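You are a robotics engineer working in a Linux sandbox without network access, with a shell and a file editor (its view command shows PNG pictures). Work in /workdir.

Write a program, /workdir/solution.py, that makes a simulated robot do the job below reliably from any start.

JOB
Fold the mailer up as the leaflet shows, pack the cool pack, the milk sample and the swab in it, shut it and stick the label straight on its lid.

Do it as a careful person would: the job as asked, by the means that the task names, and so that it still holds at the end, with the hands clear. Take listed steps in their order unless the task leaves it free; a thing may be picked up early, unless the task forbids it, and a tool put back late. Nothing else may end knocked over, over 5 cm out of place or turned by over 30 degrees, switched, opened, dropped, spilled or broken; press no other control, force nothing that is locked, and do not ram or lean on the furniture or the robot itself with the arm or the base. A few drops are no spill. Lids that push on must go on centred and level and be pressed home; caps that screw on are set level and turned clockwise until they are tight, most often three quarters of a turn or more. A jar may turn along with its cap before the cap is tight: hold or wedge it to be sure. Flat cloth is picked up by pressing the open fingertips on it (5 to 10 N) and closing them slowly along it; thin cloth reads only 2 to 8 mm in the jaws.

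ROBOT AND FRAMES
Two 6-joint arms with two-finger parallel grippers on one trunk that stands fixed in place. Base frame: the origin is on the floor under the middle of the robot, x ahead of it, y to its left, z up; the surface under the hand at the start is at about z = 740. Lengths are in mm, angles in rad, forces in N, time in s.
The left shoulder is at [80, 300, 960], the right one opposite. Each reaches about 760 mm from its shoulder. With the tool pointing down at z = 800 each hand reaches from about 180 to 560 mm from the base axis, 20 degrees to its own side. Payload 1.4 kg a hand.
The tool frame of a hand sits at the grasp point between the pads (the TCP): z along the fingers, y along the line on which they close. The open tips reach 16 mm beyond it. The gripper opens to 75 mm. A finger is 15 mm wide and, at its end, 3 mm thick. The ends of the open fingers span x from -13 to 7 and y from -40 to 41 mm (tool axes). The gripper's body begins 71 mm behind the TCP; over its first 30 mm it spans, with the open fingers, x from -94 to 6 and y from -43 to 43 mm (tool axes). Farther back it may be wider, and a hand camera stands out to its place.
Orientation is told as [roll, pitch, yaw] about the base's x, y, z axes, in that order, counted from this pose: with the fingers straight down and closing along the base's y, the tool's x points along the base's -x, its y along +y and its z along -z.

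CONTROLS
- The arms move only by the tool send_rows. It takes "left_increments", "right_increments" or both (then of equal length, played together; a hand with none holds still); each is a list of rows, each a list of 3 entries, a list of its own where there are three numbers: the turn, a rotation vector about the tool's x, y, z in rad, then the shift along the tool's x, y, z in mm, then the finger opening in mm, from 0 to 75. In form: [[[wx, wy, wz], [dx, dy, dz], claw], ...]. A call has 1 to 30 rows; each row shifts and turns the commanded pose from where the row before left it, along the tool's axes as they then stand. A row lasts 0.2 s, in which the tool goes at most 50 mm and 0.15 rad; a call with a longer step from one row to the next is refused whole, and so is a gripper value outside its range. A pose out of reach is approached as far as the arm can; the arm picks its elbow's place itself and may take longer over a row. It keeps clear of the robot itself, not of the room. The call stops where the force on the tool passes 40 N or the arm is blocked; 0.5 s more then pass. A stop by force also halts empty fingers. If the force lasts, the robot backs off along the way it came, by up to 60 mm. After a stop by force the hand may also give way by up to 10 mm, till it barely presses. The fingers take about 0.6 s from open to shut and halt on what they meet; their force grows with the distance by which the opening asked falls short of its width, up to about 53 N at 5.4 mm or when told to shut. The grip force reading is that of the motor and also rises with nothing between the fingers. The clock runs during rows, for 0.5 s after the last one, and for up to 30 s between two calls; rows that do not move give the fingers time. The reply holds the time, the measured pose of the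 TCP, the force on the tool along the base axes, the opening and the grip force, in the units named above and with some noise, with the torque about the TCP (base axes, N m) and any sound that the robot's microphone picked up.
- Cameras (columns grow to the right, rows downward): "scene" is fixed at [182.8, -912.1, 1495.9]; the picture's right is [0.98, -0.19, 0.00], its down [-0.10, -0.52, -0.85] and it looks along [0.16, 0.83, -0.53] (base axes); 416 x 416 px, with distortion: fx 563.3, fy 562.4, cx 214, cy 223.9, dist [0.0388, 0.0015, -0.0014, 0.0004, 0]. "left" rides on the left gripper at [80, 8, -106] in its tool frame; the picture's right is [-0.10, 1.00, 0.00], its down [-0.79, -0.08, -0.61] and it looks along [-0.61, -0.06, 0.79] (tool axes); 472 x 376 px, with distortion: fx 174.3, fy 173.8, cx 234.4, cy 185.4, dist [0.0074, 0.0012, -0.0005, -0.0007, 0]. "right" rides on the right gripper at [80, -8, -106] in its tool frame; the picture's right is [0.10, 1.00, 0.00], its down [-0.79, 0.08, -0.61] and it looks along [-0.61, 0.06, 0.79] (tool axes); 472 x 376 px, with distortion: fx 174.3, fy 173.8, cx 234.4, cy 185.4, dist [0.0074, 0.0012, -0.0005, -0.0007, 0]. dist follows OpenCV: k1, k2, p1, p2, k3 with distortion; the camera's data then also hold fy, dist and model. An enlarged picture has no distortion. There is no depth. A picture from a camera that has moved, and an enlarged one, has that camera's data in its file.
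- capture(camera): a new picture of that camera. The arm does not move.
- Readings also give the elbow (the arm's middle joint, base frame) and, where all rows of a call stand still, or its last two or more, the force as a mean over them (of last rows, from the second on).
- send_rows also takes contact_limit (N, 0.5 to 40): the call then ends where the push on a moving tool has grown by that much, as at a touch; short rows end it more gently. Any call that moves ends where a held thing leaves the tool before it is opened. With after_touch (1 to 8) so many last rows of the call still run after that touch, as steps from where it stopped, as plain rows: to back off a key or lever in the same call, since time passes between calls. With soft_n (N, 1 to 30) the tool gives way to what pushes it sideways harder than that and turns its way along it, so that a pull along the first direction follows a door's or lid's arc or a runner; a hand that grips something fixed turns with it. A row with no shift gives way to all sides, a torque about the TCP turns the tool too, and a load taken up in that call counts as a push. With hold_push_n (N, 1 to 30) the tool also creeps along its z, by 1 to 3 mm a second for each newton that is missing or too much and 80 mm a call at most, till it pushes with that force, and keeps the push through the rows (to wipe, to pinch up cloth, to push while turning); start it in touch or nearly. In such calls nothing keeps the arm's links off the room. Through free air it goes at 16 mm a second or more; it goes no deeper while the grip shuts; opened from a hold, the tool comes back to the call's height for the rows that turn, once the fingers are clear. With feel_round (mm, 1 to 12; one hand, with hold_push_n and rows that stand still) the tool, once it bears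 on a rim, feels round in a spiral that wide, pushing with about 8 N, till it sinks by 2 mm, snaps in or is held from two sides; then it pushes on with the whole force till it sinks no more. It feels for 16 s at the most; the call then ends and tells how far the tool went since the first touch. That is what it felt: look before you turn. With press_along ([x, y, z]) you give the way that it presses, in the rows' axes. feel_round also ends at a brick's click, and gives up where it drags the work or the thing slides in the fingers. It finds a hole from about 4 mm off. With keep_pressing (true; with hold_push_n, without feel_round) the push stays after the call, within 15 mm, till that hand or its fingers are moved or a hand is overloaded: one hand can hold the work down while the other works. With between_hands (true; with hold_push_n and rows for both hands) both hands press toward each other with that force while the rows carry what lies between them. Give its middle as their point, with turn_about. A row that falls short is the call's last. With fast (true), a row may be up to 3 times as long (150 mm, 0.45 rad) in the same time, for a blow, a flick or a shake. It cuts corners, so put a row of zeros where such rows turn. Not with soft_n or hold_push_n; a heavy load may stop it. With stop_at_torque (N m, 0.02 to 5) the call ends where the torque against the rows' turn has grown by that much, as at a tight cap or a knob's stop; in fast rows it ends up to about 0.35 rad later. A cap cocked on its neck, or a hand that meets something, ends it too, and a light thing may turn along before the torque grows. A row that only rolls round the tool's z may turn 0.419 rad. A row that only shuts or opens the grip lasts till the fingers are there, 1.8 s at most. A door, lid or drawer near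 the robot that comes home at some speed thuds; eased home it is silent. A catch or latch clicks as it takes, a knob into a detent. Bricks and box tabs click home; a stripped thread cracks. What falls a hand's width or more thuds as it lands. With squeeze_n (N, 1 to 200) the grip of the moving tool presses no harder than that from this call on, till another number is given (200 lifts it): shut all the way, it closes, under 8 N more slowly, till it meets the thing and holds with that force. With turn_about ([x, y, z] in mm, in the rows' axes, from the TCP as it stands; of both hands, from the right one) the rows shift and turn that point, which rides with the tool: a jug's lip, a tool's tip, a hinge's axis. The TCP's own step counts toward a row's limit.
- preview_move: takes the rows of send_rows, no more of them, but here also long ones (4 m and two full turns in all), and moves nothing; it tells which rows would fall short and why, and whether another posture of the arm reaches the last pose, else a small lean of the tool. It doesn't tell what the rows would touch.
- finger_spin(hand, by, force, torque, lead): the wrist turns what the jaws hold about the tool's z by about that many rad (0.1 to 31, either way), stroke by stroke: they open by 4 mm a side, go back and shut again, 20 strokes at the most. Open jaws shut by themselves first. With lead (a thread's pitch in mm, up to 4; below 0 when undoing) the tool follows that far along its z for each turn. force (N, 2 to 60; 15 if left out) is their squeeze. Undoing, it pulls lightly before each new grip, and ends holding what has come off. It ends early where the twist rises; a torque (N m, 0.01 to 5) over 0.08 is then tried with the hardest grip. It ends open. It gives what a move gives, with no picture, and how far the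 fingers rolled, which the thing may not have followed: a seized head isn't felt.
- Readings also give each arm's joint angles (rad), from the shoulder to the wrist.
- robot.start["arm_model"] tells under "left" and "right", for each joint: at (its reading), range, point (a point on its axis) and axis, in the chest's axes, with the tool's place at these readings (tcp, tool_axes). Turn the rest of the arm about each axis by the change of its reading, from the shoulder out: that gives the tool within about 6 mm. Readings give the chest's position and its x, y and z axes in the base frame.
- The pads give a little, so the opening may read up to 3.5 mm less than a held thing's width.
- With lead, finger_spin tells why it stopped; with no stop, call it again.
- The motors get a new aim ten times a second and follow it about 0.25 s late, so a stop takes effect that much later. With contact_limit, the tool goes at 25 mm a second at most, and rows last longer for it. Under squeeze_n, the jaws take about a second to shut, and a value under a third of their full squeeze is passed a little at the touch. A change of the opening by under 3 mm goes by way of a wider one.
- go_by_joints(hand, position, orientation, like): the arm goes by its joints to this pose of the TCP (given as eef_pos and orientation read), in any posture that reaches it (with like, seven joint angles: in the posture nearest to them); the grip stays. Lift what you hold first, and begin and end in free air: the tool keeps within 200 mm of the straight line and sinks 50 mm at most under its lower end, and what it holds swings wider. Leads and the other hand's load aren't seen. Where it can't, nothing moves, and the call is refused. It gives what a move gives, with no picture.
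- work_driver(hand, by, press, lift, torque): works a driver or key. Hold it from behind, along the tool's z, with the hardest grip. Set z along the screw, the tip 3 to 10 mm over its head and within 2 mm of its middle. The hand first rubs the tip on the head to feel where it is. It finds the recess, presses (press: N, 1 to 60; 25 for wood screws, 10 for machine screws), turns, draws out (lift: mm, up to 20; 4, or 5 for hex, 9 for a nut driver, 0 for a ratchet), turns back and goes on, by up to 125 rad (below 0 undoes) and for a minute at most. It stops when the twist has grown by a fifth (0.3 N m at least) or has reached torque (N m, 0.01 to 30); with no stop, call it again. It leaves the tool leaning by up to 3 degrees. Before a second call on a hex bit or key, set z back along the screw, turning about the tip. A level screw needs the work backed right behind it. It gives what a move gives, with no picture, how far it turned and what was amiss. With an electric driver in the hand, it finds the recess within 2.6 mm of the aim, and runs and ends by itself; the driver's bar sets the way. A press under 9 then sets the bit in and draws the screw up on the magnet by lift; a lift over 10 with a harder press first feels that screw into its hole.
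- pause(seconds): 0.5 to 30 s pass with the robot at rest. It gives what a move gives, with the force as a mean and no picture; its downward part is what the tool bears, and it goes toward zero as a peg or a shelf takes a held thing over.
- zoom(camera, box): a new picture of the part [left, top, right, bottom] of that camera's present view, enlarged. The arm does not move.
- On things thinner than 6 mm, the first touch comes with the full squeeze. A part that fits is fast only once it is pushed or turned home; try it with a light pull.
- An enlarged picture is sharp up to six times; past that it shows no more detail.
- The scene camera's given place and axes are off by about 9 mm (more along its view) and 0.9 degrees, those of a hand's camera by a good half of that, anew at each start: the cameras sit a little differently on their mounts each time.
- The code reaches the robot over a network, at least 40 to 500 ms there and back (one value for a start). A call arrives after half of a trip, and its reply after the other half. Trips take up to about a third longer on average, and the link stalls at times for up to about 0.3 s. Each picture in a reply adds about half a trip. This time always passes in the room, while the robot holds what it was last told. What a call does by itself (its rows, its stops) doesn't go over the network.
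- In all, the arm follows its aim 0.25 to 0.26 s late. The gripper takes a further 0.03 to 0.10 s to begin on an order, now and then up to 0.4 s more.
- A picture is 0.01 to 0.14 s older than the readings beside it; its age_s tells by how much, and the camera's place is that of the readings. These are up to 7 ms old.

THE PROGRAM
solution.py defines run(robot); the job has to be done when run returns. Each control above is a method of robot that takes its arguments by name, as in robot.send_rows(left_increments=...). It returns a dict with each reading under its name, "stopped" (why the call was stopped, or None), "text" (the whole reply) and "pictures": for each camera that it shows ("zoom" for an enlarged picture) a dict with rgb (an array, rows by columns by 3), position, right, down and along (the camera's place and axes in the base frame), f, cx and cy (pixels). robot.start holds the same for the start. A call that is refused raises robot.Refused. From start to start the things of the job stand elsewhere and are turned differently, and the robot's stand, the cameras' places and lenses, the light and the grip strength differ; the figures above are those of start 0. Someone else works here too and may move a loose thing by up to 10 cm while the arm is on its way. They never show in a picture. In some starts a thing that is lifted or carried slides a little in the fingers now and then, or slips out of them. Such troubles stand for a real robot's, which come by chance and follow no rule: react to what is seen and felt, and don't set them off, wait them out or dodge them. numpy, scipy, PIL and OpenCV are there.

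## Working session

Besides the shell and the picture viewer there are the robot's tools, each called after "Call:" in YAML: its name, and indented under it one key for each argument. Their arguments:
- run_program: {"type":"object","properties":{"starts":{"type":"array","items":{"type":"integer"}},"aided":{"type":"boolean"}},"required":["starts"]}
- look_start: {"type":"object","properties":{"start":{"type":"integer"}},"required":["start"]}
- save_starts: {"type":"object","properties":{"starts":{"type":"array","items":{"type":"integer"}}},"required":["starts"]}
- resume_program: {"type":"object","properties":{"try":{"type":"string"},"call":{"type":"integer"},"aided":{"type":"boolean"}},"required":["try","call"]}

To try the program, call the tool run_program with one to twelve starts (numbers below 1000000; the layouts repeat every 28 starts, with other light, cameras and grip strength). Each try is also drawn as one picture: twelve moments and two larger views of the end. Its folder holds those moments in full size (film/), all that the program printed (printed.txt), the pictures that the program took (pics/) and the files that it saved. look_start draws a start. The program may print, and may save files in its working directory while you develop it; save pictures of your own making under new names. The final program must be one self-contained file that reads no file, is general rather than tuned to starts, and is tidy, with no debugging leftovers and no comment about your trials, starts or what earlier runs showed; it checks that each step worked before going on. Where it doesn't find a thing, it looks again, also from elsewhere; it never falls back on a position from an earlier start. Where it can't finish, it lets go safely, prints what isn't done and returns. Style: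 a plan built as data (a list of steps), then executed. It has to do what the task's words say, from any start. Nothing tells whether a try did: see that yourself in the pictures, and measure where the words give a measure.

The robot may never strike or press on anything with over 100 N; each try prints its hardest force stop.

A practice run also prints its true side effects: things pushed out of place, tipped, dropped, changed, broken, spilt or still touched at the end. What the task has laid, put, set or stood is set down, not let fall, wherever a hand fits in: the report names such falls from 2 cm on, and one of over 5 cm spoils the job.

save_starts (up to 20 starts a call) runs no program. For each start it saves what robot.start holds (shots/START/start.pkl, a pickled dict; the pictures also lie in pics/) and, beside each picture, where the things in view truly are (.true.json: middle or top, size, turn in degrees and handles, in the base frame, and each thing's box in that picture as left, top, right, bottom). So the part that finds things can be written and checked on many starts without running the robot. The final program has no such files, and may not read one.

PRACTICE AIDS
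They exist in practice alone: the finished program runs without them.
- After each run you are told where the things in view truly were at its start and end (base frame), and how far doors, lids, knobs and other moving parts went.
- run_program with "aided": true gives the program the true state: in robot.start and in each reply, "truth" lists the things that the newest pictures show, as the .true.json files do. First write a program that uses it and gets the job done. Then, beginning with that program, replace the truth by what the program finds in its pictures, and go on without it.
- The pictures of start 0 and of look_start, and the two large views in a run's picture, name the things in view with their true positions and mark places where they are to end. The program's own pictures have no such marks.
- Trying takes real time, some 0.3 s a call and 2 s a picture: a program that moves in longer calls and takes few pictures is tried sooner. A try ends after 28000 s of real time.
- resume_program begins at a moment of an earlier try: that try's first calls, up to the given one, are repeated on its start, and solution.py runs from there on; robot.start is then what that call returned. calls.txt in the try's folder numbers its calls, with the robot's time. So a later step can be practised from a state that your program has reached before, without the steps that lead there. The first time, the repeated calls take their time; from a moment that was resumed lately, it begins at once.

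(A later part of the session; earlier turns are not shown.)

Call:
run_program:
  starts: [252,254,256,259,264,265,269,270,271,274,275,278]
  aided: false

```text
start 252: the program ran to its end; ended at 1267 s after 665 calls; force stops 0; side effects: none; picture: runs/109_start252/film.png
truly, at the start (base frame, mm): mailer middle [294.0, 23.0, 741.0], turned -97.0 degrees; cool pack middle [495.0, 251.0, 750.0], turned -66.0 degrees; mailer inside top [297.0, 23.0, 743.0], turned -97.0 degrees; milk sample middle [392.0, 452.0, 757.0], turned 160.0 degrees; swab middle [280.0, 365.0, 748.0], turned -108.0 degrees; label middle [495.0, -201.0, 815.0], turned -89.0 degrees; mailer left inner wall middle [317.0, 211.0, 741.0], turned to 0.0 degrees (shut 90.0, open 0.0); mailer right outer wall middle [278.0, -97.0, 741.0], turned to -0.0 degrees (shut 90.0, open 0.0); mailer left wall top middle [313.0, 178.0, 741.0], turned to 0.0 degrees (shut 90.0, open 0.0); mailer right wall top middle [274.0, -131.0, 741.0], turned to 0.0 degrees (shut 90.0, open 0.0); mailer right front ear middle [192.0, -78.0, 741.0], turned to -0.0 degrees (shut 90.0, open 0.0); mailer left outer wall middle [309.0, 144.0, 741.0], turned to -0.0 degrees (shut 90.0, open 0.0); mailer front wall middle [205.0, 35.0, 741.0], turned to -0.0 degrees (shut 90.0, open 0.0); mailer right back ear middle [367.0, -100.0, 741.0], turned to 0.0 degrees (shut 90.0, open 0.0); mailer back wall middle [382.0, 12.0, 741.0], turned to -0.0 degrees (shut 90.0, open 0.0); mailer right inner wall middle [270.0, -164.0, 741.0], turned to 0.0 degrees (shut 90.0, open 0.0)
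truly, at the end (base frame, mm): mailer middle [364.0, 30.0, 741.0], turned -89.0 degrees; cool pack middle [365.0, 4.0, 753.0], turned 0.0 degrees; mailer inside top [368.0, 30.0, 743.0], turned -89.0 degrees; milk sample middle [359.0, 69.0, 760.0], turned 160.0 degrees; label middle [365.0, 15.0, 802.0], turned -89.0 degrees; mailer left wall top middle [362.0, 118.0, 803.0], turned to 90.1 degrees (shut 90.0, open 0.0); mailer left outer wall middle [362.0, 121.0, 772.0], turned to 89.5 degrees (shut 90.0, open 0.0); mailer left front ear middle [327.0, 117.0, 773.0], turned to 89.5 degrees (shut 90.0, open 0.0); mailer left inner wall middle [362.0, 114.0, 773.0], turned to 89.3 degrees (shut 90.0, open 0.0); mailer left lid wing middle [369.0, 108.0, 777.0], turned to 94.5 degrees (shut 90.0, open 0.0); mailer left back ear middle [398.0, 119.0, 773.0], turned to 89.5 degrees (shut 90.0, open 0.0); black lead middle [338.0, -480.0, 743.0]; black plug middle [457.0, -446.0, 746.0], turned -90.0 degrees; label feeder middle [533.0, -201.0, 777.0], turned -89.0 degrees; mailer right wall top middle [365.0, -57.0, 802.0], turned to 93.0 degrees (shut 90.0, open 0.0); mailer right outer wall middle [365.0, -61.0, 772.0], turned to 89.5 degrees (shut 90.0, open 0.0)
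truly, parts that move: mailer left inner wall turns from 90 (shut) to 0 (open) degrees: 0 at the start, 0 to 100.7 on the way, 89.3 at the end; mailer right outer wall turns from 90 (shut) to 0 (open) degrees: -0 at the start, -0 to 90.5 on the way, 89.5 at the end; mailer left wall top turns from 90 (shut) to 0 (open) degrees: 0 at the start, 0 to 94.6 on the way, 90.1 at the end; mailer right wall top turns from 90 (shut) to 0 (open) degrees: 0 at the start, -0.1 to 99.5 on the way, 93 at the end; mailer right front ear turns from 90 (shut) to 0 (open) degrees: -0 at the start, -46.1 to 154.8 on the way, 89.5 at the end; mailer left outer wall turns from 90 (shut) to 0 (open) degrees: -0 at the start, -0 to 90.5 on the way, 89.5 at the end; mailer front wall turns from 90 (shut) to 0 (open) degrees: -0 at the start, -0 to 151.4 on the way, 85.8 at the end; mailer right back ear turns from 90 (shut) to 0 (open) degrees: 0 at the start, 0 to 151.2 on the way, 89.5 at the end

start 254: the program ran to its end; ended at 1310 s after 650 calls; force stops 4, the hardest at 54 N; side effects: none; picture: runs/109_start254/film.png
truly, at the start (base frame, mm): mailer middle [290.0, -57.0, 741.0], turned -139.0 degrees; cool pack middle [220.0, 200.0, 750.0], turned 179.0 degrees; mailer inside top [293.0, -60.0, 743.0], turned -139.0 degrees; milk sample middle [226.0, 309.0, 757.0], turned -147.0 degrees; swab middle [348.0, 208.0, 748.0], turned 150.0 degrees; label middle [239.0, -478.0, 815.0], turned -68.0 degrees; mailer left front ear middle [318.0, 84.0, 741.0], turned to -0.0 degrees (shut 90.0, open 0.0); mailer left outer wall middle [382.0, 23.0, 741.0], turned to -0.0 degrees (shut 90.0, open 0.0); mailer left wall top middle [408.0, 45.0, 741.0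], turned to 0.0 degrees (shut 90.0, open 0.0); mailer left inner wall middle [433.0, 67.0, 741.0], turned to 0.0 degrees (shut 90.0, open 0.0); mailer front wall middle [232.0, 11.0, 741.0], turned to 0.0 degrees (shut 90.0, open 0.0); mailer back wall middle [349.0, -124.0, 741.0], turned to -0.0 degrees (shut 90.0, open 0.0); mailer right back ear middle [262.0, -198.0, 741.0], turned to 0.0 degrees (shut 90.0, open 0.0); mailer right outer wall middle [198.0, -136.0, 741.0], turned to -0.0 degrees (shut 90.0, open 0.0); mailer lid middle [406.0, -191.0, 741.0], turned to -0.0 degrees (shut 90.0, open 0.0); mailer right lid wing middle [330.0, -258.0, 741.0], turned to 0.0 degrees (shut 90.0, open 0.0)
truly, at the end (base frame, mm): mailer middle [370.0, -18.0, 767.0], turned -84.0 degrees; cool pack middle [459.0, 393.0, 750.0], turned 179.0 degrees; mailer inside top [374.0, -18.0, 767.0], turned -84.0 degrees; milk sample middle [576.0, 387.0, 757.0], turned 123.0 degrees; swab middle [282.0, 395.0, 748.0], turned 179.0 degrees; label middle [239.0, -478.0, 815.0], turned -68.0 degrees; mailer left inner wall middle [355.0, 168.0, 778.0], turned to 8.3 degrees (shut 90.0, open 0.0); mailer right wall top middle [403.0, -154.0, 805.0], turned to 31.0 degrees (shut 90.0, open 0.0); mailer right inner wall middle [411.0, -132.0, 827.0], turned to 64.4 degrees (shut 90.0, open 0.0); label feeder middle [274.0, -464.0, 777.0], turned -68.0 degrees; mailer right front ear middle [361.0, -107.0, 810.0], turned to 90.1 degrees (shut 90.0, open 0.0); mailer left wall top middle [354.0, 136.0, 768.0], turned to 10.8 degrees (shut 90.0, open 0.0); mailer right outer wall middle [391.0, -131.0, 785.0], turned to 40.5 degrees (shut 90.0, open 0.0); mailer left front ear middle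 [343.0, 68.0, 811.0], turned to 87.9 degrees (shut 90.0, open 0.0); mailer left outer wall middle [357.0, 103.0, 767.0], turned to 0.0 degrees (shut 90.0, open 0.0); mailer left back ear middle [434.0, 78.0, 775.0], turned to 86.5 degrees (shut 90.0, open 0.0)
truly, parts that move: mailer left front ear turns from 90 (shut) to 0 (open) degrees: -0 at the start, -51.3 to 148.9 on the way, 87.9 at the end; mailer left outer wall turns from 90 (shut) to 0 (open) degrees: -0 at the start, -0 to 1.3 on the way, 0 at the end; mailer left wall top turns from 90 (shut) to 0 (open) degrees: 0 at the start, -0.7 to 29.8 on the way, 10.8 at the end; mailer left inner wall turns from 90 (shut) to 0 (open) degrees: 0 at the start, -0.7 to 24.5 on the way, 8.3 at the end; mailer front wall turns from 90 (shut) to 0 (open) degrees: 0 at the start, 0 to 152.9 on the way, 85.7 at the end; mailer back wall turns from 90 (shut) to 0 (open) degrees: -0 at the start, -0 to 91.9 on the way, 41.8 at the end; mailer right back ear turns from 90 (shut) to 0 (open) degrees: 0 at the start, 0 to 151.1 on the way, 89.2 at the end; mailer right outer wall turns from 90 (shut) to 0 (open) degrees: -0 at the start, -0 to 91 on the way, 40.5 at the end
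Rolling the right side: a move ended early (stopped in row 6 (right hand): the force on the tool passed its limit at 47 N (the readings are from after the stop); the commanded pose is now the measured one).
Rolling the right side: a move ended early (stopped in row 5 (right hand): the force on the tool passed its limit at 54 N (the readings are from after the stop); the commanded pose is now the measured one).
Trying to raise the back wall and roll the right side over its ears: the right outer stands at only 49 degrees.
Trying to raise the back wall and roll the right side over its ears: the mailer isn't as it should be.
Trying to raise the back wall and roll the right side over its ears: the mailer isn't as it should be.
Trying to raise the back wall and roll the right side over its ears: the mailer isn't as it should be.
Not done: raise the back wall and roll the right side over its ears; roll the left side over its ears; pack the cool pack; pack the milk sample; pack the swab; fold the lid's left wing; fold the lid's right wing; fold the tuck flap; shut the lid; stick the label on the lid; make sure that the label lies straight.

start 256: the program ran to its end; ended at 1706 s after 994 calls; force stops 3, the hardest at 47 N; side effects: none; picture: runs/109_start256/film.png
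truly, at the start (base frame, mm): mailer middle [255.0, 9.0, 741.0], turned -81.0 degrees; cool pack middle [357.0, 257.0, 750.0], turned 172.0 degrees; mailer inside top [259.0, 10.0, 743.0], turned -81.0 degrees; milk sample middle [493.0, 211.0, 757.0], turned -135.0 degrees; swab middle [452.0, 363.0, 748.0], turned 145.0 degrees; label middle [485.0, -282.0, 815.0], turned -130.0 degrees; mailer right outer wall middle [273.0, -111.0, 741.0], turned to -0.0 degrees (shut 90.0, open 0.0); mailer left back ear middle [325.0, 135.0, 741.0], turned to 0.0 degrees (shut 90.0, open 0.0); mailer right wall top middle [278.0, -144.0, 741.0], turned to 0.0 degrees (shut 90.0, open 0.0); mailer right back ear middle [359.0, -90.0, 741.0], turned to 0.0 degrees (shut 90.0, open 0.0); mailer back wall middle [343.0, 23.0, 741.0], turned to -0.0 degrees (shut 90.0, open 0.0); mailer right front ear middle [185.0, -116.0, 741.0], turned to -0.0 degrees (shut 90.0, open 0.0); mailer left inner wall middle [226.0, 196.0, 741.0], turned to 0.0 degrees (shut 90.0, open 0.0); mailer front wall middle [167.0, -4.0, 741.0], turned to 0.0 degrees (shut 90.0, open 0.0); mailer left lid wing middle [416.0, 137.0, 741.0], turned to 0.0 degrees (shut 90.0, open 0.0); mailer left wall top middle [231.0, 163.0, 741.0], turned to 0.0 degrees (shut 90.0, open 0.0)
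truly, at the end (base frame, mm): mailer middle [365.0, 14.0, 741.0], turned -94.0 degrees; cool pack middle [362.0, -14.0, 753.0], turned 176.0 degrees; mailer inside top [369.0, 14.0, 743.0], turned -94.0 degrees; milk sample middle [360.0, 55.0, 760.0], turned -51.0 degrees; swab middle [361.0, -2.0, 771.0], turned 132.0 degrees; label middle [364.0, 1.0, 801.0], turned -93.0 degrees; label feeder middle [514.0, -306.0, 777.0], turned -130.0 degrees; mailer left wall top middle [371.0, 102.0, 802.0], turned to 92.7 degrees (shut 90.0, open 0.0); mailer left front ear middle [336.0, 104.0, 773.0], turned to 89.5 degrees (shut 90.0, open 0.0); mailer left outer wall middle [371.0, 105.0, 772.0], turned to 89.5 degrees (shut 90.0, open 0.0); mailer right wall top middle [359.0, -73.0, 802.0], turned to 92.7 degrees (shut 90.0, open 0.0); mailer left inner wall middle [371.0, 98.0, 772.0], turned to 86.6 degrees (shut 90.0, open 0.0); mailer left lid wing middle [377.0, 93.0, 777.0], turned to 91.1 degrees (shut 90.0, open 0.0); mailer left back ear middle [407.0, 99.0, 773.0], turned to 89.5 degrees (shut 90.0, open 0.0); mailer right outer wall middle [359.0, -77.0, 772.0], turned to 89.5 degrees (shut 90.0, open 0.0); black plug middle [407.0, -496.0, 746.0], turned -90.0 degrees
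truly, parts that move: mailer right outer wall turns from 90 (shut) to 0 (open) degrees: -0 at the start, -0 to 90.9 on the way, 89.5 at the end; mailer left back ear turns from 90 (shut) to 0 (open) degrees: 0 at the start, 0 to 148.1 on the way, 89.5 at the end; mailer right wall top turns from 90 (shut) to 0 (open) degrees: 0 at the start, 0 to 99.8 on the way, 92.7 at the end; mailer right back ear turns from 90 (shut) to 0 (open) degrees: 0 at the start, 0 to 154.1 on the way, 89.5 at the end; mailer back wall turns from 90 (shut) to 0 (open) degrees: -0 at the start, -0 to 91.6 on the way, 84.9 at the end; mailer right front ear turns from 90 (shut) to 0 (open) degrees: -0 at the start, -65 to 153.9 on the way, 89.5 at the end; mailer left inner wall turns from 90 (shut) to 0 (open) degrees: 0 at the start, -0.4 to 100 on the way, 86.6 at the end; mailer front wall turns from 90 (shut) to 0 (open) degrees: 0 at the start, 0 to 157 on the way, 85.7 at the end
Trying to lift the left back ear: a move ended early (stopped in row 12 (right hand): the force on the tool passed its limit at 40 N (the readings are from after the stop); the commanded pose is now the measured one).
Rolling the right side: a move ended early (stopped in row 6 (right hand): the force on the tool passed its limit at 47 N (the readings are from after the stop); the commanded pose is now the measured one).
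Trying to raise the back wall and roll the right side over its ears: the right outer stands at only 63 degrees.

start 259: the program ran to its end; ended at 1217 s after 628 calls; force stops 0; side effects: none; picture: runs/109_start259/film.png
truly, at the start (base frame, mm): mailer middle [392.0, -43.0, 741.0], turned -83.0 degrees; cool pack middle [525.0, 230.0, 750.0], turned 53.0 degrees; mailer inside top [396.0, -42.0, 743.0], turned -83.0 degrees; milk sample middle [261.0, 276.0, 757.0], turned -55.0 degrees; swab middle [453.0, 373.0, 748.0], turned -63.0 degrees; label middle [358.0, -398.0, 815.0], turned -78.0 degrees; mailer front wall middle [303.0, -53.0, 741.0], turned to 0.0 degrees (shut 90.0, open 0.0); mailer left inner wall middle [369.0, 145.0, 741.0], turned to 0.0 degrees (shut 90.0, open 0.0); mailer left wall top middle [373.0, 112.0, 741.0], turned to 0.0 degrees (shut 90.0, open 0.0); mailer right front ear middle [318.0, -166.0, 741.0], turned to -0.0 degrees (shut 90.0, open 0.0); mailer right outer wall middle [406.0, -163.0, 741.0], turned to -0.0 degrees (shut 90.0, open 0.0); mailer left outer wall middle [377.0, 78.0, 741.0], turned to -0.0 degrees (shut 90.0, open 0.0); mailer left front ear middle [291.0, 60.0, 741.0], turned to -0.0 degrees (shut 90.0, open 0.0); mailer right wall top middle [411.0, -197.0, 741.0], turned to 0.0 degrees (shut 90.0, open 0.0); mailer back wall middle [481.0, -32.0, 741.0], turned to -0.0 degrees (shut 90.0, open 0.0); mailer left back ear middle [466.0, 81.0, 741.0], turned to 0.0 degrees (shut 90.0, open 0.0)
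truly, at the end (base frame, mm): mailer middle [375.0, -6.0, 741.0], turned -73.0 degrees; cool pack middle [381.0, -32.0, 753.0], turned -162.0 degrees; mailer inside top [379.0, -5.0, 743.0], turned -73.0 degrees; swab middle [377.0, -22.0, 771.0], turned -27.0 degrees; label middle [386.0, -17.0, 802.0], turned -72.0 degrees; label feeder middle [395.0, -390.0, 777.0], turned -78.0 degrees; mailer left wall top middle [348.0, 77.0, 803.0], turned to 89.4 degrees (shut 90.0, open 0.0); mailer right wall top middle [401.0, -90.0, 802.0], turned to 91.4 degrees (shut 90.0, open 0.0); mailer right front ear middle [368.0, -101.0, 773.0], turned to 89.5 degrees (shut 90.0, open 0.0); mailer left back ear middle [382.0, 88.0, 773.0], turned to 89.5 degrees (shut 90.0, open 0.0); mailer left outer wall middle [347.0, 80.0, 772.0], turned to 89.5 degrees (shut 90.0, open 0.0); mailer right outer wall middle [402.0, -93.0, 772.0], turned to 89.5 degrees (shut 90.0, open 0.0); mailer left inner wall middle [350.0, 74.0, 773.0], turned to 89.9 degrees (shut 90.0, open 0.0); mailer left lid wing middle [359.0, 69.0, 777.0], turned to 95.9 degrees (shut 90.0, open 0.0); mailer right inner wall middle [400.0, -86.0, 772.0], turned to 88.0 degrees (shut 90.0, open 0.0); mailer left front ear middle [315.0, 67.0, 773.0], turned to 89.5 degrees (shut 90.0, open 0.0)
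truly, parts that move: mailer front wall turns from 90 (shut) to 0 (open) degrees: 0 at the start, 0 to 153.7 on the way, 85.5 at the end; mailer left inner wall turns from 90 (shut) to 0 (open) degrees: 0 at the start, 0 to 99.9 on the way, 89.9 at the end; mailer left wall top turns from 90 (shut) to 0 (open) degrees: 0 at the start, 0 to 94.4 on the way, 89.4 at the end; mailer right front ear turns from 90 (shut) to 0 (open) degrees: -0 at the start, -54.5 to 157 on the way, 89.5 at the end; mailer right outer wall turns from 90 (shut) to 0 (open) degrees: -0 at the start, -0 to 90.7 on the way, 89.5 at the end; mailer left outer wall turns from 90 (shut) to 0 (open) degrees: -0 at the start, -0 to 91.3 on the way, 89.5 at the end; mailer left front ear turns from 90 (shut) to 0 (open) degrees: -0 at the start, -54.5 to 149 on the way, 89.5 at the end; mailer right wall top turns from 90 (shut) to 0 (open) degrees: 0 at the start, -0.2 to 97.8 on the way, 91.4 at the end

start 264: the program ran to its end; ended at 1326 s after 654 calls; force stops 0; side effects: none; picture: runs/109_start264/film.png
truly, at the start (base frame, mm): mailer middle [355.0, 21.0, 741.0], turned -73.0 degrees; cool pack middle [363.0, 416.0, 750.0], turned -104.0 degrees; mailer inside top [359.0, 22.0, 743.0], turned -73.0 degrees; milk sample middle [533.0, 256.0, 757.0], turned 48.0 degrees; swab middle [436.0, 261.0, 748.0], turned 73.0 degrees; label middle [440.0, -296.0, 815.0], turned -96.0 degrees; mailer left inner wall middle [299.0, 201.0, 741.0], turned to 0.0 degrees (shut 90.0, open 0.0); mailer left wall top middle [309.0, 170.0, 741.0], turned to 0.0 degrees (shut 90.0, open 0.0); mailer left outer wall middle [319.0, 137.0, 741.0], turned to -0.0 degrees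 (shut 90.0, open 0.0); black lead middle [338.0, -480.0, 743.0]; mailer left back ear middle [405.0, 156.0, 741.0], turned to 0.0 degrees (shut 90.0, open 0.0); mailer left front ear middle [237.0, 104.0, 741.0], turned to -0.0 degrees (shut 90.0, open 0.0); black plug middle [457.0, -446.0, 746.0], turned -90.0 degrees; mailer left lid wing middle [495.0, 171.0, 741.0], turned to 0.0 degrees (shut 90.0, open 0.0); label feeder middle [478.0, -300.0, 777.0], turned -96.0 degrees; red lead middle [338.0, -590.0, 743.0]
truly, at the end (base frame, mm): mailer middle [365.0, 79.0, 741.0], turned -93.0 degrees; cool pack middle [365.0, 50.0, 753.0], turned 176.0 degrees; mailer inside top [369.0, 79.0, 743.0], turned -93.0 degrees; milk sample middle [371.0, 117.0, 760.0], turned -15.0 degrees; swab middle [361.0, 62.0, 771.0], turned -46.0 degrees; label middle [363.0, 65.0, 801.0], turned -93.0 degrees; mailer left wall top middle [369.0, 166.0, 802.0], turned to 91.1 degrees (shut 90.0, open 0.0); mailer left front ear middle [334.0, 168.0, 773.0], turned to 89.5 degrees (shut 90.0, open 0.0); mailer left outer wall middle [370.0, 170.0, 772.0], turned to 89.5 degrees (shut 90.0, open 0.0); mailer left inner wall middle [369.0, 163.0, 772.0], turned to 88.2 degrees (shut 90.0, open 0.0); mailer left lid wing middle [376.0, 156.0, 777.0], turned to 93.5 degrees (shut 90.0, open 0.0); label feeder middle [478.0, -300.0, 777.0], turned -96.0 degrees; mailer left back ear middle [405.0, 164.0, 773.0], turned to 89.5 degrees (shut 90.0, open 0.0); mailer lid middle [372.0, 78.0, 800.0], turned to 97.8 degrees (shut 90.0, open 0.0); black lead middle [338.0, -480.0, 743.0]; black plug middle [457.0, -446.0, 746.0], turned -90.0 degrees
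truly, parts that move: mailer left inner wall turns from 90 (shut) to 0 (open) degrees: 0 at the start, 0 to 98.5 on the way, 88.2 at the end; mailer left wall top turns from 90 (shut) to 0 (open) degrees: 0 at the start, -1.6 to 94.6 on the way, 91.1 at the end; mailer left outer wall turns from 90 (shut) to 0 (open) degrees: -0 at the start, -0 to 90.5 on the way, 89.5 at the end; mailer left back ear turns from 90 (shut) to 0 (open) degrees: 0 at the start, 0 to 148.6 on the way, 89.5 at the end; mailer left front ear turns from 90 (shut) to 0 (open) degrees: -0 at the start, -50 to 148 on the way, 89.5 at the end; mailer left lid wing turns from 90 (shut) to 0 (open) degrees: 0 at the start, 0 to 158.4 on the way, 93.5 at the end; mailer right inner wall turns from 90 (shut) to 0 (open) degrees: 0 at the start, 0 to 100.3 on the way, 88.1 at the end; mailer back wall turns from 90 (shut) to 0 (open) degrees: -0 at the start, -0 to 90.1 on the way, 84.5 at the end

start 265: the program ran to its end; ended at 1453 s after 742 calls; force stops 0; side effects: none; picture: runs/109_start265/film.png
truly, at the start (base frame, mm): mailer middle [344.0, -38.0, 741.0], turned -128.0 degrees; cool pack middle [333.0, 299.0, 750.0], turned -135.0 degrees; mailer inside top [348.0, -41.0, 743.0], turned -128.0 degrees; milk sample middle [222.0, 245.0, 757.0], turned 148.0 degrees; swab middle [497.0, 265.0, 748.0], turned -24.0 degrees; label middle [375.0, -403.0, 815.0], turned -84.0 degrees; mailer right front ear middle [205.0, -74.0, 741.0], turned to -0.0 degrees (shut 90.0, open 0.0); mailer right outer wall middle [270.0, -134.0, 741.0], turned to -0.0 degrees (shut 90.0, open 0.0); mailer front wall middle [274.0, 16.0, 741.0], turned to 0.0 degrees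 (shut 90.0, open 0.0); mailer right wall top middle [249.0, -161.0, 741.0], turned to 0.0 degrees (shut 90.0, open 0.0); mailer right inner wall middle [229.0, -187.0, 741.0], turned to 0.0 degrees (shut 90.0, open 0.0); mailer right back ear middle [345.0, -182.0, 741.0], turned to 0.0 degrees (shut 90.0, open 0.0); mailer back wall middle [415.0, -93.0, 741.0], turned to -0.0 degrees (shut 90.0, open 0.0); mailer left front ear middle [344.0, 106.0, 741.0], turned to -0.0 degrees (shut 90.0, open 0.0); mailer left outer wall middle [419.0, 58.0, 741.0], turned to -0.0 degrees (shut 90.0, open 0.0); mailer left inner wall middle [460.0, 111.0, 741.0], turned to 0.0 degrees (shut 90.0, open 0.0)
truly, at the end (base frame, mm): mailer middle [380.0, -5.0, 741.0], turned -72.0 degrees; cool pack middle [394.0, -28.0, 753.0], turned -162.0 degrees; mailer inside top [383.0, -4.0, 743.0], turned -72.0 degrees; swab middle [391.0, -22.0, 771.0], turned -24.0 degrees; label middle [390.0, -16.0, 802.0], turned -72.0 degrees; label feeder middle [413.0, -399.0, 777.0], turned -84.0 degrees; mailer left wall top middle [353.0, 78.0, 803.0], turned to 89.4 degrees (shut 90.0, open 0.0); mailer right wall top middle [407.0, -89.0, 803.0], turned to 89.0 degrees (shut 90.0, open 0.0); mailer right front ear middle [373.0, -99.0, 773.0], turned to 89.5 degrees (shut 90.0, open 0.0); mailer left back ear middle [387.0, 89.0, 773.0], turned to 89.5 degrees (shut 90.0, open 0.0); mailer left outer wall middle [352.0, 82.0, 772.0], turned to 89.5 degrees (shut 90.0, open 0.0); mailer right outer wall middle [408.0, -92.0, 772.0], turned to 89.5 degrees (shut 90.0, open 0.0); mailer left lid wing middle [363.0, 72.0, 777.0], turned to 92.5 degrees (shut 90.0, open 0.0); mailer left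 inner wall middle [354.0, 75.0, 773.0], turned to 89.9 degrees (shut 90.0, open 0.0); mailer right lid wing middle [411.0, -77.0, 777.0], turned to 94.8 degrees (shut 90.0, open 0.0); mailer left front ear middle [319.0, 67.0, 773.0], turned to 89.5 degrees (shut 90.0, open 0.0)
truly, parts that move: mailer right front ear turns from 90 (shut) to 0 (open) degrees: -0 at the start, -52.4 to 155.8 on the way, 89.5 at the end; mailer right outer wall turns from 90 (shut) to 0 (open) degrees: -0 at the start, -0 to 90.5 on the way, 89.5 at the end; mailer front wall turns from 90 (shut) to 0 (open) degrees: 0 at the start, 0 to 153.2 on the way, 85 at the end; mailer right wall top turns from 90 (shut) to 0 (open) degrees: 0 at the start, -0.2 to 98.3 on the way, 89 at the end; mailer right inner wall turns from 90 (shut) to 0 (open) degrees: 0 at the start, 0 to 110.8 on the way, 90.4 at the end; mailer right back ear turns from 90 (shut) to 0 (open) degrees: 0 at the start, 0 to 150.6 on the way, 89.5 at the end; mailer back wall turns from 90 (shut) to 0 (open) degrees: -0 at the start, -0 to 90.2 on the way, 84.2 at the end; mailer left front ear turns from 90 (shut) to 0 (open) degrees: -0 at the start, -52.4 to 147 on the way, 89.5 at the end

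start 269: the program ran to its end; ended at 1271 s after 690 calls; force stops 0; side effects: none; picture: runs/109_start269/film.png
truly, at the start (base frame, mm): mailer middle [337.0, -147.0, 741.0], turned -99.0 degrees; cool pack middle [320.0, 183.0, 750.0], turned -58.0 degrees; mailer inside top [341.0, -147.0, 743.0], turned -99.0 degrees; milk sample middle [487.0, 227.0, 757.0], turned 155.0 degrees; swab middle [582.0, 41.0, 748.0], turned 88.0 degrees; label middle [552.0, -466.0, 815.0], turned -87.0 degrees; mailer right outer wall middle [318.0, -267.0, 741.0], turned to -0.0 degrees (shut 90.0, open 0.0); mailer right wall top middle [313.0, -300.0, 741.0], turned to 0.0 degrees (shut 90.0, open 0.0); mailer right front ear middle [232.0, -245.0, 741.0], turned to -0.0 degrees (shut 90.0, open 0.0); mailer left front ear middle [268.0, -21.0, 741.0], turned to -0.0 degrees (shut 90.0, open 0.0); mailer right back ear middle [407.0, -273.0, 741.0], turned to 0.0 degrees (shut 90.0, open 0.0); mailer right inner wall middle [308.0, -333.0, 741.0], turned to 0.0 degrees (shut 90.0, open 0.0); mailer left inner wall middle [366.0, 40.0, 741.0], turned to 0.0 degrees (shut 90.0, open 0.0); mailer left wall top middle [361.0, 7.0, 741.0], turned to 0.0 degrees (shut 90.0, open 0.0); mailer front wall middle [249.0, -133.0, 741.0], turned to 0.0 degrees (shut 90.0, open 0.0); mailer left outer wall middle [356.0, -27.0, 741.0], turned to -0.0 degrees (shut 90.0, open 0.0)
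truly, at the end (base frame, mm): mailer middle [345.0, -20.0, 741.0], turned -97.0 degrees; cool pack middle [349.0, -45.0, 753.0], turned -9.0 degrees; mailer inside top [349.0, -21.0, 743.0], turned -97.0 degrees; milk sample middle [349.0, 21.0, 760.0], turned 146.0 degrees; swab middle [344.0, -35.0, 771.0], turned 130.0 degrees; label middle [347.0, -30.0, 802.0], turned -97.0 degrees; mailer right wall top middle [335.0, -107.0, 803.0], turned to 90.2 degrees (shut 90.0, open 0.0); mailer right outer wall middle [334.0, -111.0, 772.0], turned to 89.5 degrees (shut 90.0, open 0.0); mailer right back ear middle [370.0, -111.0, 773.0], turned to 89.5 degrees (shut 90.0, open 0.0); mailer right inner wall middle [335.0, -104.0, 772.0], turned to 89.1 degrees (shut 90.0, open 0.0); mailer right lid wing middle [343.0, -99.0, 777.0], turned to 92.3 degrees (shut 90.0, open 0.0); mailer right front ear middle [300.0, -103.0, 772.0], turned to 89.5 degrees (shut 90.0, open 0.0); mailer left wall top middle [355.0, 67.0, 803.0], turned to 84.4 degrees (shut 90.0, open 0.0); mailer left front ear middle [321.0, 71.0, 772.0], turned to 89.5 degrees (shut 90.0, open 0.0); mailer left outer wall middle [356.0, 70.0, 772.0], turned to 89.5 degrees (shut 90.0, open 0.0); mailer left inner wall middle [355.0, 63.0, 773.0], turned to 94.9 degrees (shut 90.0, open 0.0)
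truly, parts that move: mailer right outer wall turns from 90 (shut) to 0 (open) degrees: -0 at the start, -0 to 90.4 on the way, 89.5 at the end; mailer right wall top turns from 90 (shut) to 0 (open) degrees: 0 at the start, -0.1 to 99 on the way, 90.2 at the end; mailer right front ear turns from 90 (shut) to 0 (open) degrees: -0 at the start, -53.2 to 153.1 on the way, 89.5 at the end; mailer left front ear turns from 90 (shut) to 0 (open) degrees: -0 at the start, -53.2 to 149.7 on the way, 89.5 at the end; mailer right back ear turns from 90 (shut) to 0 (open) degrees: 0 at the start, 0 to 149.1 on the way, 89.5 at the end; mailer right inner wall turns from 90 (shut) to 0 (open) degrees: 0 at the start, 0 to 98.4 on the way, 89.1 at the end; mailer left inner wall turns from 90 (shut) to 0 (open) degrees: 0 at the start, 0 to 100.1 on the way, 94.9 at the end; mailer left wall top turns from 90 (shut) to 0 (open) degrees: 0 at the start, 0 to 86.1 on the way, 84.4 at the end

start 270: the program ran to its end; ended at 1553 s after 750 calls; force stops 0; side effects: none; picture: runs/109_start270/film.png
truly, at the start (base frame, mm): mailer middle [497.0, 70.0, 741.0], turned 103.0 degrees; cool pack middle [455.0, 439.0, 750.0], turned -50.0 degrees; mailer inside top [493.0, 69.0, 743.0], turned 103.0 degrees; milk sample middle [266.0, 327.0, 757.0], turned 23.0 degrees; swab middle [613.0, 325.0, 748.0], turned 83.0 degrees; label middle [524.0, -260.0, 815.0], turned -91.0 degrees; mailer tuck flap middle [242.0, 13.0, 741.0], turned to -0.0 degrees (shut 90.0, open 0.0); mailer left lid wing middle [346.0, -68.0, 741.0], turned to 0.0 degrees (shut 90.0, open 0.0); mailer lid middle [324.0, 31.0, 741.0], turned to -0.0 degrees (shut 90.0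, open 0.0); mailer right back ear middle [386.0, 162.0, 741.0], turned to 0.0 degrees (shut 90.0, open 0.0); mailer right lid wing middle [301.0, 131.0, 741.0], turned to 0.0 degrees (shut 90.0, open 0.0); mailer right inner wall middle [456.0, 254.0, 741.0], turned to 0.0 degrees (shut 90.0, open 0.0); mailer right wall top middle [463.0, 222.0, 741.0], turned to 0.0 degrees (shut 90.0, open 0.0); mailer right outer wall middle [470.0, 189.0, 741.0], turned to -0.0 degrees (shut 90.0, open 0.0); mailer back wall middle [410.0, 51.0, 741.0], turned to -0.0 degrees (shut 90.0, open 0.0); mailer left back ear middle [436.0, -60.0, 741.0], turned to 0.0 degrees (shut 90.0, open 0.0)
truly, at the end (base frame, mm): mailer middle [365.0, 12.0, 741.0], turned -96.0 degrees; cool pack middle [367.0, -16.0, 753.0], turned -4.0 degrees; mailer inside top [369.0, 12.0, 743.0], turned -96.0 degrees; swab middle [363.0, -8.0, 771.0], turned -47.0 degrees; label middle [368.0, -3.0, 802.0], turned -96.0 degrees; mailer left wall top middle [374.0, 100.0, 802.0], turned to 91.0 degrees (shut 90.0, open 0.0); mailer left front ear middle [339.0, 103.0, 773.0], turned to 89.5 degrees (shut 90.0, open 0.0); mailer left outer wall middle [375.0, 103.0, 772.0], turned to 89.5 degrees (shut 90.0, open 0.0); mailer left inner wall middle [374.0, 96.0, 772.0], turned to 88.3 degrees (shut 90.0, open 0.0); mailer right wall top middle [356.0, -75.0, 802.0], turned to 92.7 degrees (shut 90.0, open 0.0); black lead middle [338.0, -480.0, 743.0]; mailer left lid wing middle [380.0, 89.0, 777.0], turned to 93.2 degrees (shut 90.0, open 0.0); mailer left back ear middle [410.0, 96.0, 773.0], turned to 89.5 degrees (shut 90.0, open 0.0); black plug middle [457.0, -446.0, 746.0], turned -90.0 degrees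; mailer right outer wall middle [356.0, -78.0, 772.0], turned to 89.5 degrees (shut 90.0, open 0.0); label feeder middle [562.0, -261.0, 777.0], turned -91.0 degrees
truly, parts that move: mailer tuck flap turns from 90 (shut) to 0 (open) degrees: -0 at the start, -0 to 86.2 on the way, 81.2 at the end; mailer left lid wing turns from 90 (shut) to 0 (open) degrees: 0 at the start, 0 to 158.3 on the way, 93.2 at the end; mailer lid turns from 90 (shut) to 0 (open) degrees: -0 at the start, -1.2 to 97.6 on the way, 97.5 at the end; mailer right back ear turns from 90 (shut) to 0 (open) degrees: 0 at the start, 0 to 148.8 on the way, 89.5 at the end; mailer right lid wing turns from 90 (shut) to 0 (open) degrees: 0 at the start, 0 to 159.1 on the way, 94 at the end; mailer right inner wall turns from 90 (shut) to 0 (open) degrees: 0 at the start, 0 to 98.2 on the way, 86.6 at the end; mailer right wall top turns from 90 (shut) to 0 (open) degrees: 0 at the start, -1.2 to 98.8 on the way, 92.7 at the end; mailer right outer wall turns from 90 (shut) to 0 (open) degrees: -0 at the start, -0 to 90.5 on the way, 89.5 at the end

start 271: the program ran to its end; ended at 1492 s after 759 calls; force stops 2, the hardest at 40 N; side effects: ms label is still touched; picture: runs/109_start271/film.png
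truly, at the start (base frame, mm): mailer middle [331.0, -69.0, 741.0], turned -103.0 degrees; cool pack middle [279.0, 256.0, 750.0], turned 86.0 degrees; mailer inside top [335.0, -70.0, 743.0], turned -103.0 degrees; milk sample middle [408.0, 240.0, 757.0], turned -34.0 degrees; swab middle [545.0, 205.0, 748.0], turned 131.0 degrees; label middle [421.0, -390.0, 815.0], turned -106.0 degrees; mailer left inner wall middle [373.0, 115.0, 741.0], turned to 0.0 degrees (shut 90.0, open 0.0); mailer left wall top middle [366.0, 82.0, 741.0], turned to 0.0 degrees (shut 90.0, open 0.0); mailer right outer wall middle [304.0, -188.0, 741.0], turned to -0.0 degrees (shut 90.0, open 0.0); mailer left outer wall middle [358.0, 49.0, 741.0], turned to -0.0 degrees (shut 90.0, open 0.0); mailer right wall top middle [297.0, -221.0, 741.0], turned to 0.0 degrees (shut 90.0, open 0.0); mailer right front ear middle [220.0, -160.0, 741.0], turned to -0.0 degrees (shut 90.0, open 0.0); mailer left front ear middle [271.0, 61.0, 741.0], turned to -0.0 degrees (shut 90.0, open 0.0); mailer front wall middle [244.0, -49.0, 741.0], turned to 0.0 degrees (shut 90.0, open 0.0); mailer right back ear middle [392.0, -200.0, 741.0], turned to 0.0 degrees (shut 90.0, open 0.0); mailer right inner wall middle [289.0, -253.0, 741.0], turned to 0.0 degrees (shut 90.0, open 0.0)
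truly, at the end (base frame, mm): mailer middle [348.0, 7.0, 741.0], turned -91.0 degrees; mailer inside top [352.0, 7.0, 743.0], turned -91.0 degrees; milk sample middle [343.0, 46.0, 760.0], turned -95.0 degrees; swab middle [346.0, -12.0, 771.0], turned 138.0 degrees; label middle [322.0, -300.0, 913.0], turned -180.0 degrees; label feeder middle [458.0, -400.0, 777.0], turned -106.0 degrees; mailer left wall top middle [350.0, 95.0, 803.0], turned to 87.5 degrees (shut 90.0, open 0.0); mailer right wall top middle [347.0, -81.0, 803.0], turned to 88.1 degrees (shut 90.0, open 0.0); mailer left outer wall middle [350.0, 98.0, 772.0], turned to 89.5 degrees (shut 90.0, open 0.0); mailer left front ear middle [315.0, 95.0, 773.0], turned to 89.5 degrees (shut 90.0, open 0.0); mailer left inner wall middle [350.0, 91.0, 773.0], turned to 91.8 degrees (shut 90.0, open 0.0); mailer left lid wing middle [357.0, 85.0, 777.0], turned to 94.3 degrees (shut 90.0, open 0.0); mailer left back ear middle [386.0, 94.0, 773.0], turned to 89.5 degrees (shut 90.0, open 0.0); mailer right outer wall middle [347.0, -84.0, 772.0], turned to 89.5 degrees (shut 90.0, open 0.0); mailer right front ear middle [312.0, -80.0, 773.0], turned to 89.5 degrees (shut 90.0, open 0.0); mailer right lid wing middle [355.0, -72.0, 777.0], turned to 92.1 degrees (shut 90.0, open 0.0)
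truly, parts that move: mailer left inner wall turns from 90 (shut) to 0 (open) degrees: 0 at the start, -0.1 to 100.5 on the way, 91.8 at the end; mailer left wall top turns from 90 (shut) to 0 (open) degrees: 0 at the start, -1.7 to 89.3 on the way, 87.5 at the end; mailer right outer wall turns from 90 (shut) to 0 (open) degrees: -0 at the start, -0 to 90.5 on the way, 89.5 at the end; mailer left outer wall turns from 90 (shut) to 0 (open) degrees: -0 at the start, -0 to 90.6 on the way, 89.5 at the end; mailer right wall top turns from 90 (shut) to 0 (open) degrees: 0 at the start, -0.9 to 99.3 on the way, 88.1 at the end; mailer right front ear turns from 90 (shut) to 0 (open) degrees: -0 at the start, -43.7 to 153.7 on the way, 89.5 at the end; mailer left front ear turns from 90 (shut) to 0 (open) degrees: -0 at the start, -43.7 to 150.9 on the way, 89.5 at the end; mailer front wall turns from 90 (shut) to 0 (open) degrees: 0 at the start, 0 to 150.8 on the way, 85.6 at the end
Trying to lift the left back ear: a move ended early (stopped in row 4 (right hand): the force on the tool passed its limit at 40 N (the readings are from after the stop); the commanded pose is now the measured one).
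Trying to stick the label on the lid: a move ended early (stopped in row 13 (right hand): the force on the tool passed its limit at 40 N (the readings are from after the stop); the commanded pose is now the measured one).
Trying to stick the label on the lid: the label isn't to be seen.
Trying to stick the label on the lid: the label isn't to be seen.
Trying to stick the label on the lid: the label isn't to be seen.
Not done: stick the label on the lid; make sure that the label lies straight.

start 274: the program ran to its end; ended at 1137 s after 661 calls; force stops 1, the hardest at 40 N; side effects: none; picture: runs/109_start274/film.png
truly, at the start (base frame, mm): mailer middle [349.0, -43.0, 741.0], turned -87.0 degrees; cool pack middle [464.0, 271.0, 750.0], turned -148.0 degrees; mailer inside top [353.0, -42.0, 743.0], turned -87.0 degrees; milk sample middle [408.0, 378.0, 757.0], turned -151.0 degrees; swab middle [607.0, 174.0, 748.0], turned -168.0 degrees; label middle [401.0, -408.0, 815.0], turned -126.0 degrees; mailer left inner wall middle [339.0, 146.0, 741.0], turned to 0.0 degrees (shut 90.0, open 0.0); mailer left wall top middle [341.0, 112.0, 741.0], turned to 0.0 degrees (shut 90.0, open 0.0); mailer left outer wall middle [343.0, 79.0, 741.0], turned to -0.0 degrees (shut 90.0, open 0.0); mailer right outer wall middle [355.0, -164.0, 741.0], turned to -0.0 degrees (shut 90.0, open 0.0); mailer right front ear middle [267.0, -161.0, 741.0], turned to -0.0 degrees (shut 90.0, open 0.0); mailer left front ear middle [255.0, 66.0, 741.0], turned to -0.0 degrees (shut 90.0, open 0.0); mailer front wall middle [260.0, -47.0, 741.0], turned to -0.0 degrees (shut 90.0, open 0.0); mailer right wall top middle [357.0, -198.0, 741.0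], turned to 0.0 degrees (shut 90.0, open 0.0); mailer right inner wall middle [359.0, -231.0, 741.0], turned to 0.0 degrees (shut 90.0, open 0.0); mailer right back ear middle [443.0, -152.0, 741.0], turned to 0.0 degrees (shut 90.0, open 0.0)
truly, at the end (base frame, mm): mailer middle [362.0, 14.0, 741.0], turned -96.0 degrees; cool pack middle [359.0, -19.0, 753.0], turned 174.0 degrees; mailer inside top [366.0, 14.0, 743.0], turned -96.0 degrees; milk sample middle [359.0, 51.0, 760.0], turned -158.0 degrees; swab middle [361.0, -8.0, 771.0], turned 134.0 degrees; label middle [365.0, -1.0, 802.0], turned -95.0 degrees; label feeder middle [431.0, -430.0, 777.0], turned -126.0 degrees; mailer left wall top middle [371.0, 101.0, 803.0], turned to 84.6 degrees (shut 90.0, open 0.0); mailer left front ear middle [336.0, 105.0, 773.0], turned to 89.5 degrees (shut 90.0, open 0.0); mailer left outer wall middle [371.0, 105.0, 772.0], turned to 89.5 degrees (shut 90.0, open 0.0); mailer right wall top middle [353.0, -73.0, 803.0], turned to 90.2 degrees (shut 90.0, open 0.0); mailer left inner wall middle [370.0, 98.0, 773.0], turned to 94.7 degrees (shut 90.0, open 0.0); mailer left lid wing middle [377.0, 91.0, 777.0], turned to 92.3 degrees (shut 90.0, open 0.0); mailer left back ear middle [406.0, 98.0, 773.0], turned to 89.5 degrees (shut 90.0, open 0.0); mailer right outer wall middle [353.0, -77.0, 772.0], turned to 89.5 degrees (shut 90.0, open 0.0); mailer right back ear middle [389.0, -77.0, 773.0], turned to 89.5 degrees (shut 90.0, open 0.0)
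truly, parts that move: mailer left inner wall turns from 90 (shut) to 0 (open) degrees: 0 at the start, -0.1 to 97.4 on the way, 94.7 at the end; mailer left wall top turns from 90 (shut) to 0 (open) degrees: 0 at the start, -0.1 to 93.3 on the way, 84.6 at the end; mailer left outer wall turns from 90 (shut) to 0 (open) degrees: -0 at the start, -0 to 91.3 on the way, 89.5 at the end; mailer right outer wall turns from 90 (shut) to 0 (open) degrees: -0 at the start, -0 to 90.5 on the way, 89.5 at the end; mailer right front ear turns from 90 (shut) to 0 (open) degrees: -0 at the start, -39.6 to 159 on the way, 89.5 at the end; mailer left front ear turns from 90 (shut) to 0 (open) degrees: -0 at the start, -39.6 to 154.7 on the way, 89.5 at the end; mailer front wall turns from 90 (shut) to 0 (open) degrees: -0 at the start, -0 to 149.8 on the way, 85.7 at the end; mailer right wall top turns from 90 (shut) to 0 (open) degrees: 0 at the start, -0.1 to 99.4 on the way, 90.2 at the end
Trying to fold the left front ear in: the left front ear stands at only -10 degrees.
Trying to lift the left back ear: a move ended early (stopped in row 5 (right hand): the force on the tool passed its limit at 40 N (the readings are from after the stop); the commanded pose is now the measured one).

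start 275: the program ran to its end; ended at 1239 s after 632 calls; force stops 0; side effects: none; picture: runs/109_start275/film.png
truly, at the start (base frame, mm): mailer middle [414.0, 66.0, 741.0], turned -119.0 degrees; cool pack middle [579.0, 472.0, 750.0], turned 47.0 degrees; mailer inside top [418.0, 64.0, 743.0], turned -119.0 degrees; milk sample middle [428.0, 304.0, 757.0], turned -167.0 degrees; swab middle [635.0, 255.0, 748.0], turned -49.0 degrees; label middle [571.0, -226.0, 815.0], turned -121.0 degrees; mailer right front ear middle [282.0, 10.0, 741.0], turned to -0.0 degrees (shut 90.0, open 0.0); mailer right wall top middle [339.0, -70.0, 741.0], turned to 0.0 degrees (shut 90.0, open 0.0); mailer right inner wall middle [323.0, -99.0, 741.0], turned to 0.0 degrees (shut 90.0, open 0.0); mailer right outer wall middle [356.0, -40.0, 741.0], turned to -0.0 degrees (shut 90.0, open 0.0); mailer left front ear middle [392.0, 209.0, 741.0], turned to -0.0 degrees (shut 90.0, open 0.0); mailer front wall middle [336.0, 110.0, 741.0], turned to 0.0 degrees (shut 90.0, open 0.0); mailer right back ear middle [437.0, -76.0, 741.0], turned to 0.0 degrees (shut 90.0, open 0.0); mailer left inner wall middle [506.0, 232.0, 741.0], turned to 0.0 degrees (shut 90.0, open 0.0); mailer left wall top middle [490.0, 202.0, 741.0], turned to 0.0 degrees (shut 90.0, open 0.0); mailer left outer wall middle [473.0, 173.0, 741.0], turned to -0.0 degrees (shut 90.0, open 0.0)
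truly, at the end (base frame, mm): mailer middle [358.0, 33.0, 741.0], turned -98.0 degrees; cool pack middle [361.0, 8.0, 753.0], turned -9.0 degrees; mailer inside top [362.0, 32.0, 743.0], turned -98.0 degrees; milk sample middle [362.0, 74.0, 760.0], turned -175.0 degrees; swab middle [355.0, 20.0, 771.0], turned -52.0 degrees; label middle [356.0, 20.0, 801.0], turned -98.0 degrees; mailer left wall top middle [371.0, 119.0, 803.0], turned to 90.3 degrees (shut 90.0, open 0.0); mailer left front ear middle [336.0, 124.0, 773.0], turned to 89.5 degrees (shut 90.0, open 0.0); mailer left outer wall middle [371.0, 123.0, 772.0], turned to 89.5 degrees (shut 90.0, open 0.0); black lead middle [388.0, -430.0, 743.0]; mailer left inner wall middle [370.0, 116.0, 772.0], turned to 89.0 degrees (shut 90.0, open 0.0); mailer left lid wing middle [376.0, 109.0, 777.0], turned to 92.0 degrees (shut 90.0, open 0.0); mailer left back ear middle [406.0, 114.0, 773.0], turned to 89.5 degrees (shut 90.0, open 0.0); mailer right wall top middle [345.0, -54.0, 802.0], turned to 92.3 degrees (shut 90.0, open 0.0); black plug middle [507.0, -396.0, 746.0], turned -90.0 degrees; mailer right outer wall middle [345.0, -57.0, 772.0], turned to 89.5 degrees (shut 90.0, open 0.0)
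truly, parts that move: mailer right front ear turns from 90 (shut) to 0 (open) degrees: -0 at the start, -38.6 to 156.9 on the way, 89.5 at the end; mailer right wall top turns from 90 (shut) to 0 (open) degrees: 0 at the start, 0 to 99.2 on the way, 92.3 at the end; mailer right inner wall turns from 90 (shut) to 0 (open) degrees: 0 at the start, 0 to 99.2 on the way, 87 at the end; mailer right outer wall turns from 90 (shut) to 0 (open) degrees: -0 at the start, -0 to 90.6 on the way, 89.5 at the end; mailer left front ear turns from 90 (shut) to 0 (open) degrees: -0 at the start, -38.6 to 150.4 on the way, 89.5 at the end; mailer front wall turns from 90 (shut) to 0 (open) degrees: 0 at the start, 0 to 149.5 on the way, 85.6 at the end; mailer right back ear turns from 90 (shut) to 0 (open) degrees: 0 at the start, 0 to 152.3 on the way, 89.5 at the end; mailer left inner wall turns from 90 (shut) to 0 (open) degrees: 0 at the start, 0 to 100.7 on the way, 89 at the end
Trying to fold the left front ear in: the left front ear stands at only 3 degrees.

start 278: the program ran to its end; ended at 1171 s after 698 calls; force stops 0; side effects: none; picture: runs/109_start278/film.png
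truly, at the start (base frame, mm): mailer middle [397.0, 40.0, 741.0], turned -154.0 degrees; cool pack middle [367.0, 236.0, 750.0], turned -41.0 degrees; mailer inside top [399.0, 37.0, 743.0], turned -154.0 degrees; milk sample middle [258.0, 228.0, 757.0], turned -53.0 degrees; swab middle [500.0, 269.0, 748.0], turned 155.0 degrees; label middle [498.0, -419.0, 815.0], turned -117.0 degrees; mailer right back ear middle [334.0, -89.0, 741.0], turned to 0.0 degrees (shut 90.0, open 0.0); mailer right lid wing middle [384.0, -165.0, 741.0], turned to 0.0 degrees (shut 90.0, open 0.0); mailer right outer wall middle [288.0, -13.0, 741.0], turned to -0.0 degrees (shut 90.0, open 0.0); mailer right wall top middle [257.0, -28.0, 741.0], turned to 0.0 degrees (shut 90.0, open 0.0); mailer right inner wall middle [228.0, -43.0, 741.0], turned to 0.0 degrees (shut 90.0, open 0.0); mailer back wall middle [436.0, -40.0, 741.0], turned to -0.0 degrees (shut 90.0, open 0.0); mailer lid middle [475.0, -119.0, 741.0], turned to -0.0 degrees (shut 90.0, open 0.0); mailer front wall middle [358.0, 120.0, 741.0], turned to 0.0 degrees (shut 90.0, open 0.0); mailer right front ear middle [256.0, 69.0, 741.0], turned to -0.0 degrees (shut 90.0, open 0.0); mailer left front ear middle [460.0, 170.0, 741.0], turned to -0.0 degrees (shut 90.0, open 0.0)
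truly, at the end (base frame, mm): mailer middle [365.0, 14.0, 741.0], turned -98.0 degrees; cool pack middle [365.0, -10.0, 753.0], turned -7.0 degrees; mailer inside top [369.0, 13.0, 743.0], turned -98.0 degrees; milk sample middle [368.0, 55.0, 760.0], turned 177.0 degrees; swab middle [366.0, -4.0, 771.0], turned 128.0 degrees; label middle [363.0, -3.0, 801.0], turned -98.0 degrees; mailer left wall top middle [378.0, 101.0, 803.0], turned to 89.6 degrees (shut 90.0, open 0.0); mailer left front ear middle [343.0, 106.0, 773.0], turned to 89.5 degrees (shut 90.0, open 0.0); mailer left outer wall middle [378.0, 104.0, 772.0], turned to 89.5 degrees (shut 90.0, open 0.0); mailer left inner wall middle [377.0, 97.0, 773.0], turned to 89.7 degrees (shut 90.0, open 0.0); mailer left lid wing middle [384.0, 91.0, 777.0], turned to 90.4 degrees (shut 90.0, open 0.0); mailer right wall top middle [353.0, -73.0, 803.0], turned to 90.0 degrees (shut 90.0, open 0.0); mailer left back ear middle [413.0, 95.0, 773.0], turned to 89.5 degrees (shut 90.0, open 0.0); mailer right outer wall middle [352.0, -76.0, 772.0], turned to 89.5 degrees (shut 90.0, open 0.0); mailer right back ear middle [388.0, -78.0, 773.0], turned to 89.5 degrees (shut 90.0, open 0.0); mailer right inner wall middle [353.0, -69.0, 773.0], turned to 89.3 degrees (shut 90.0, open 0.0)
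truly, parts that move: mailer right back ear turns from 90 (shut) to 0 (open) degrees: 0 at the start, 0 to 148.4 on the way, 89.5 at the end; mailer right lid wing turns from 90 (shut) to 0 (open) degrees: 0 at the start, 0 to 158.2 on the way, 93.2 at the end; mailer right outer wall turns from 90 (shut) to 0 (open) degrees: -0 at the start, -0 to 90.4 on the way, 89.5 at the end; mailer right wall top turns from 90 (shut) to 0 (open) degrees: 0 at the start, 0 to 99 on the way, 90 at the end; mailer right inner wall turns from 90 (shut) to 0 (open) degrees: 0 at the start, 0 to 100.3 on the way, 89.3 at the end; mailer back wall turns from 90 (shut) to 0 (open) degrees: -0 at the start, -0 to 90 on the way, 84.3 at the end; mailer lid turns from 90 (shut) to 0 (open) degrees: -0 at the start, -0.9 to 98 on the way, 98 at the end; mailer front wall turns from 90 (shut) to 0 (open) degrees: 0 at the start, 0 to 147.4 on the way, 85.1 at the end
Trying to stand the front wall upright: the front stands at only 83 degrees.
```

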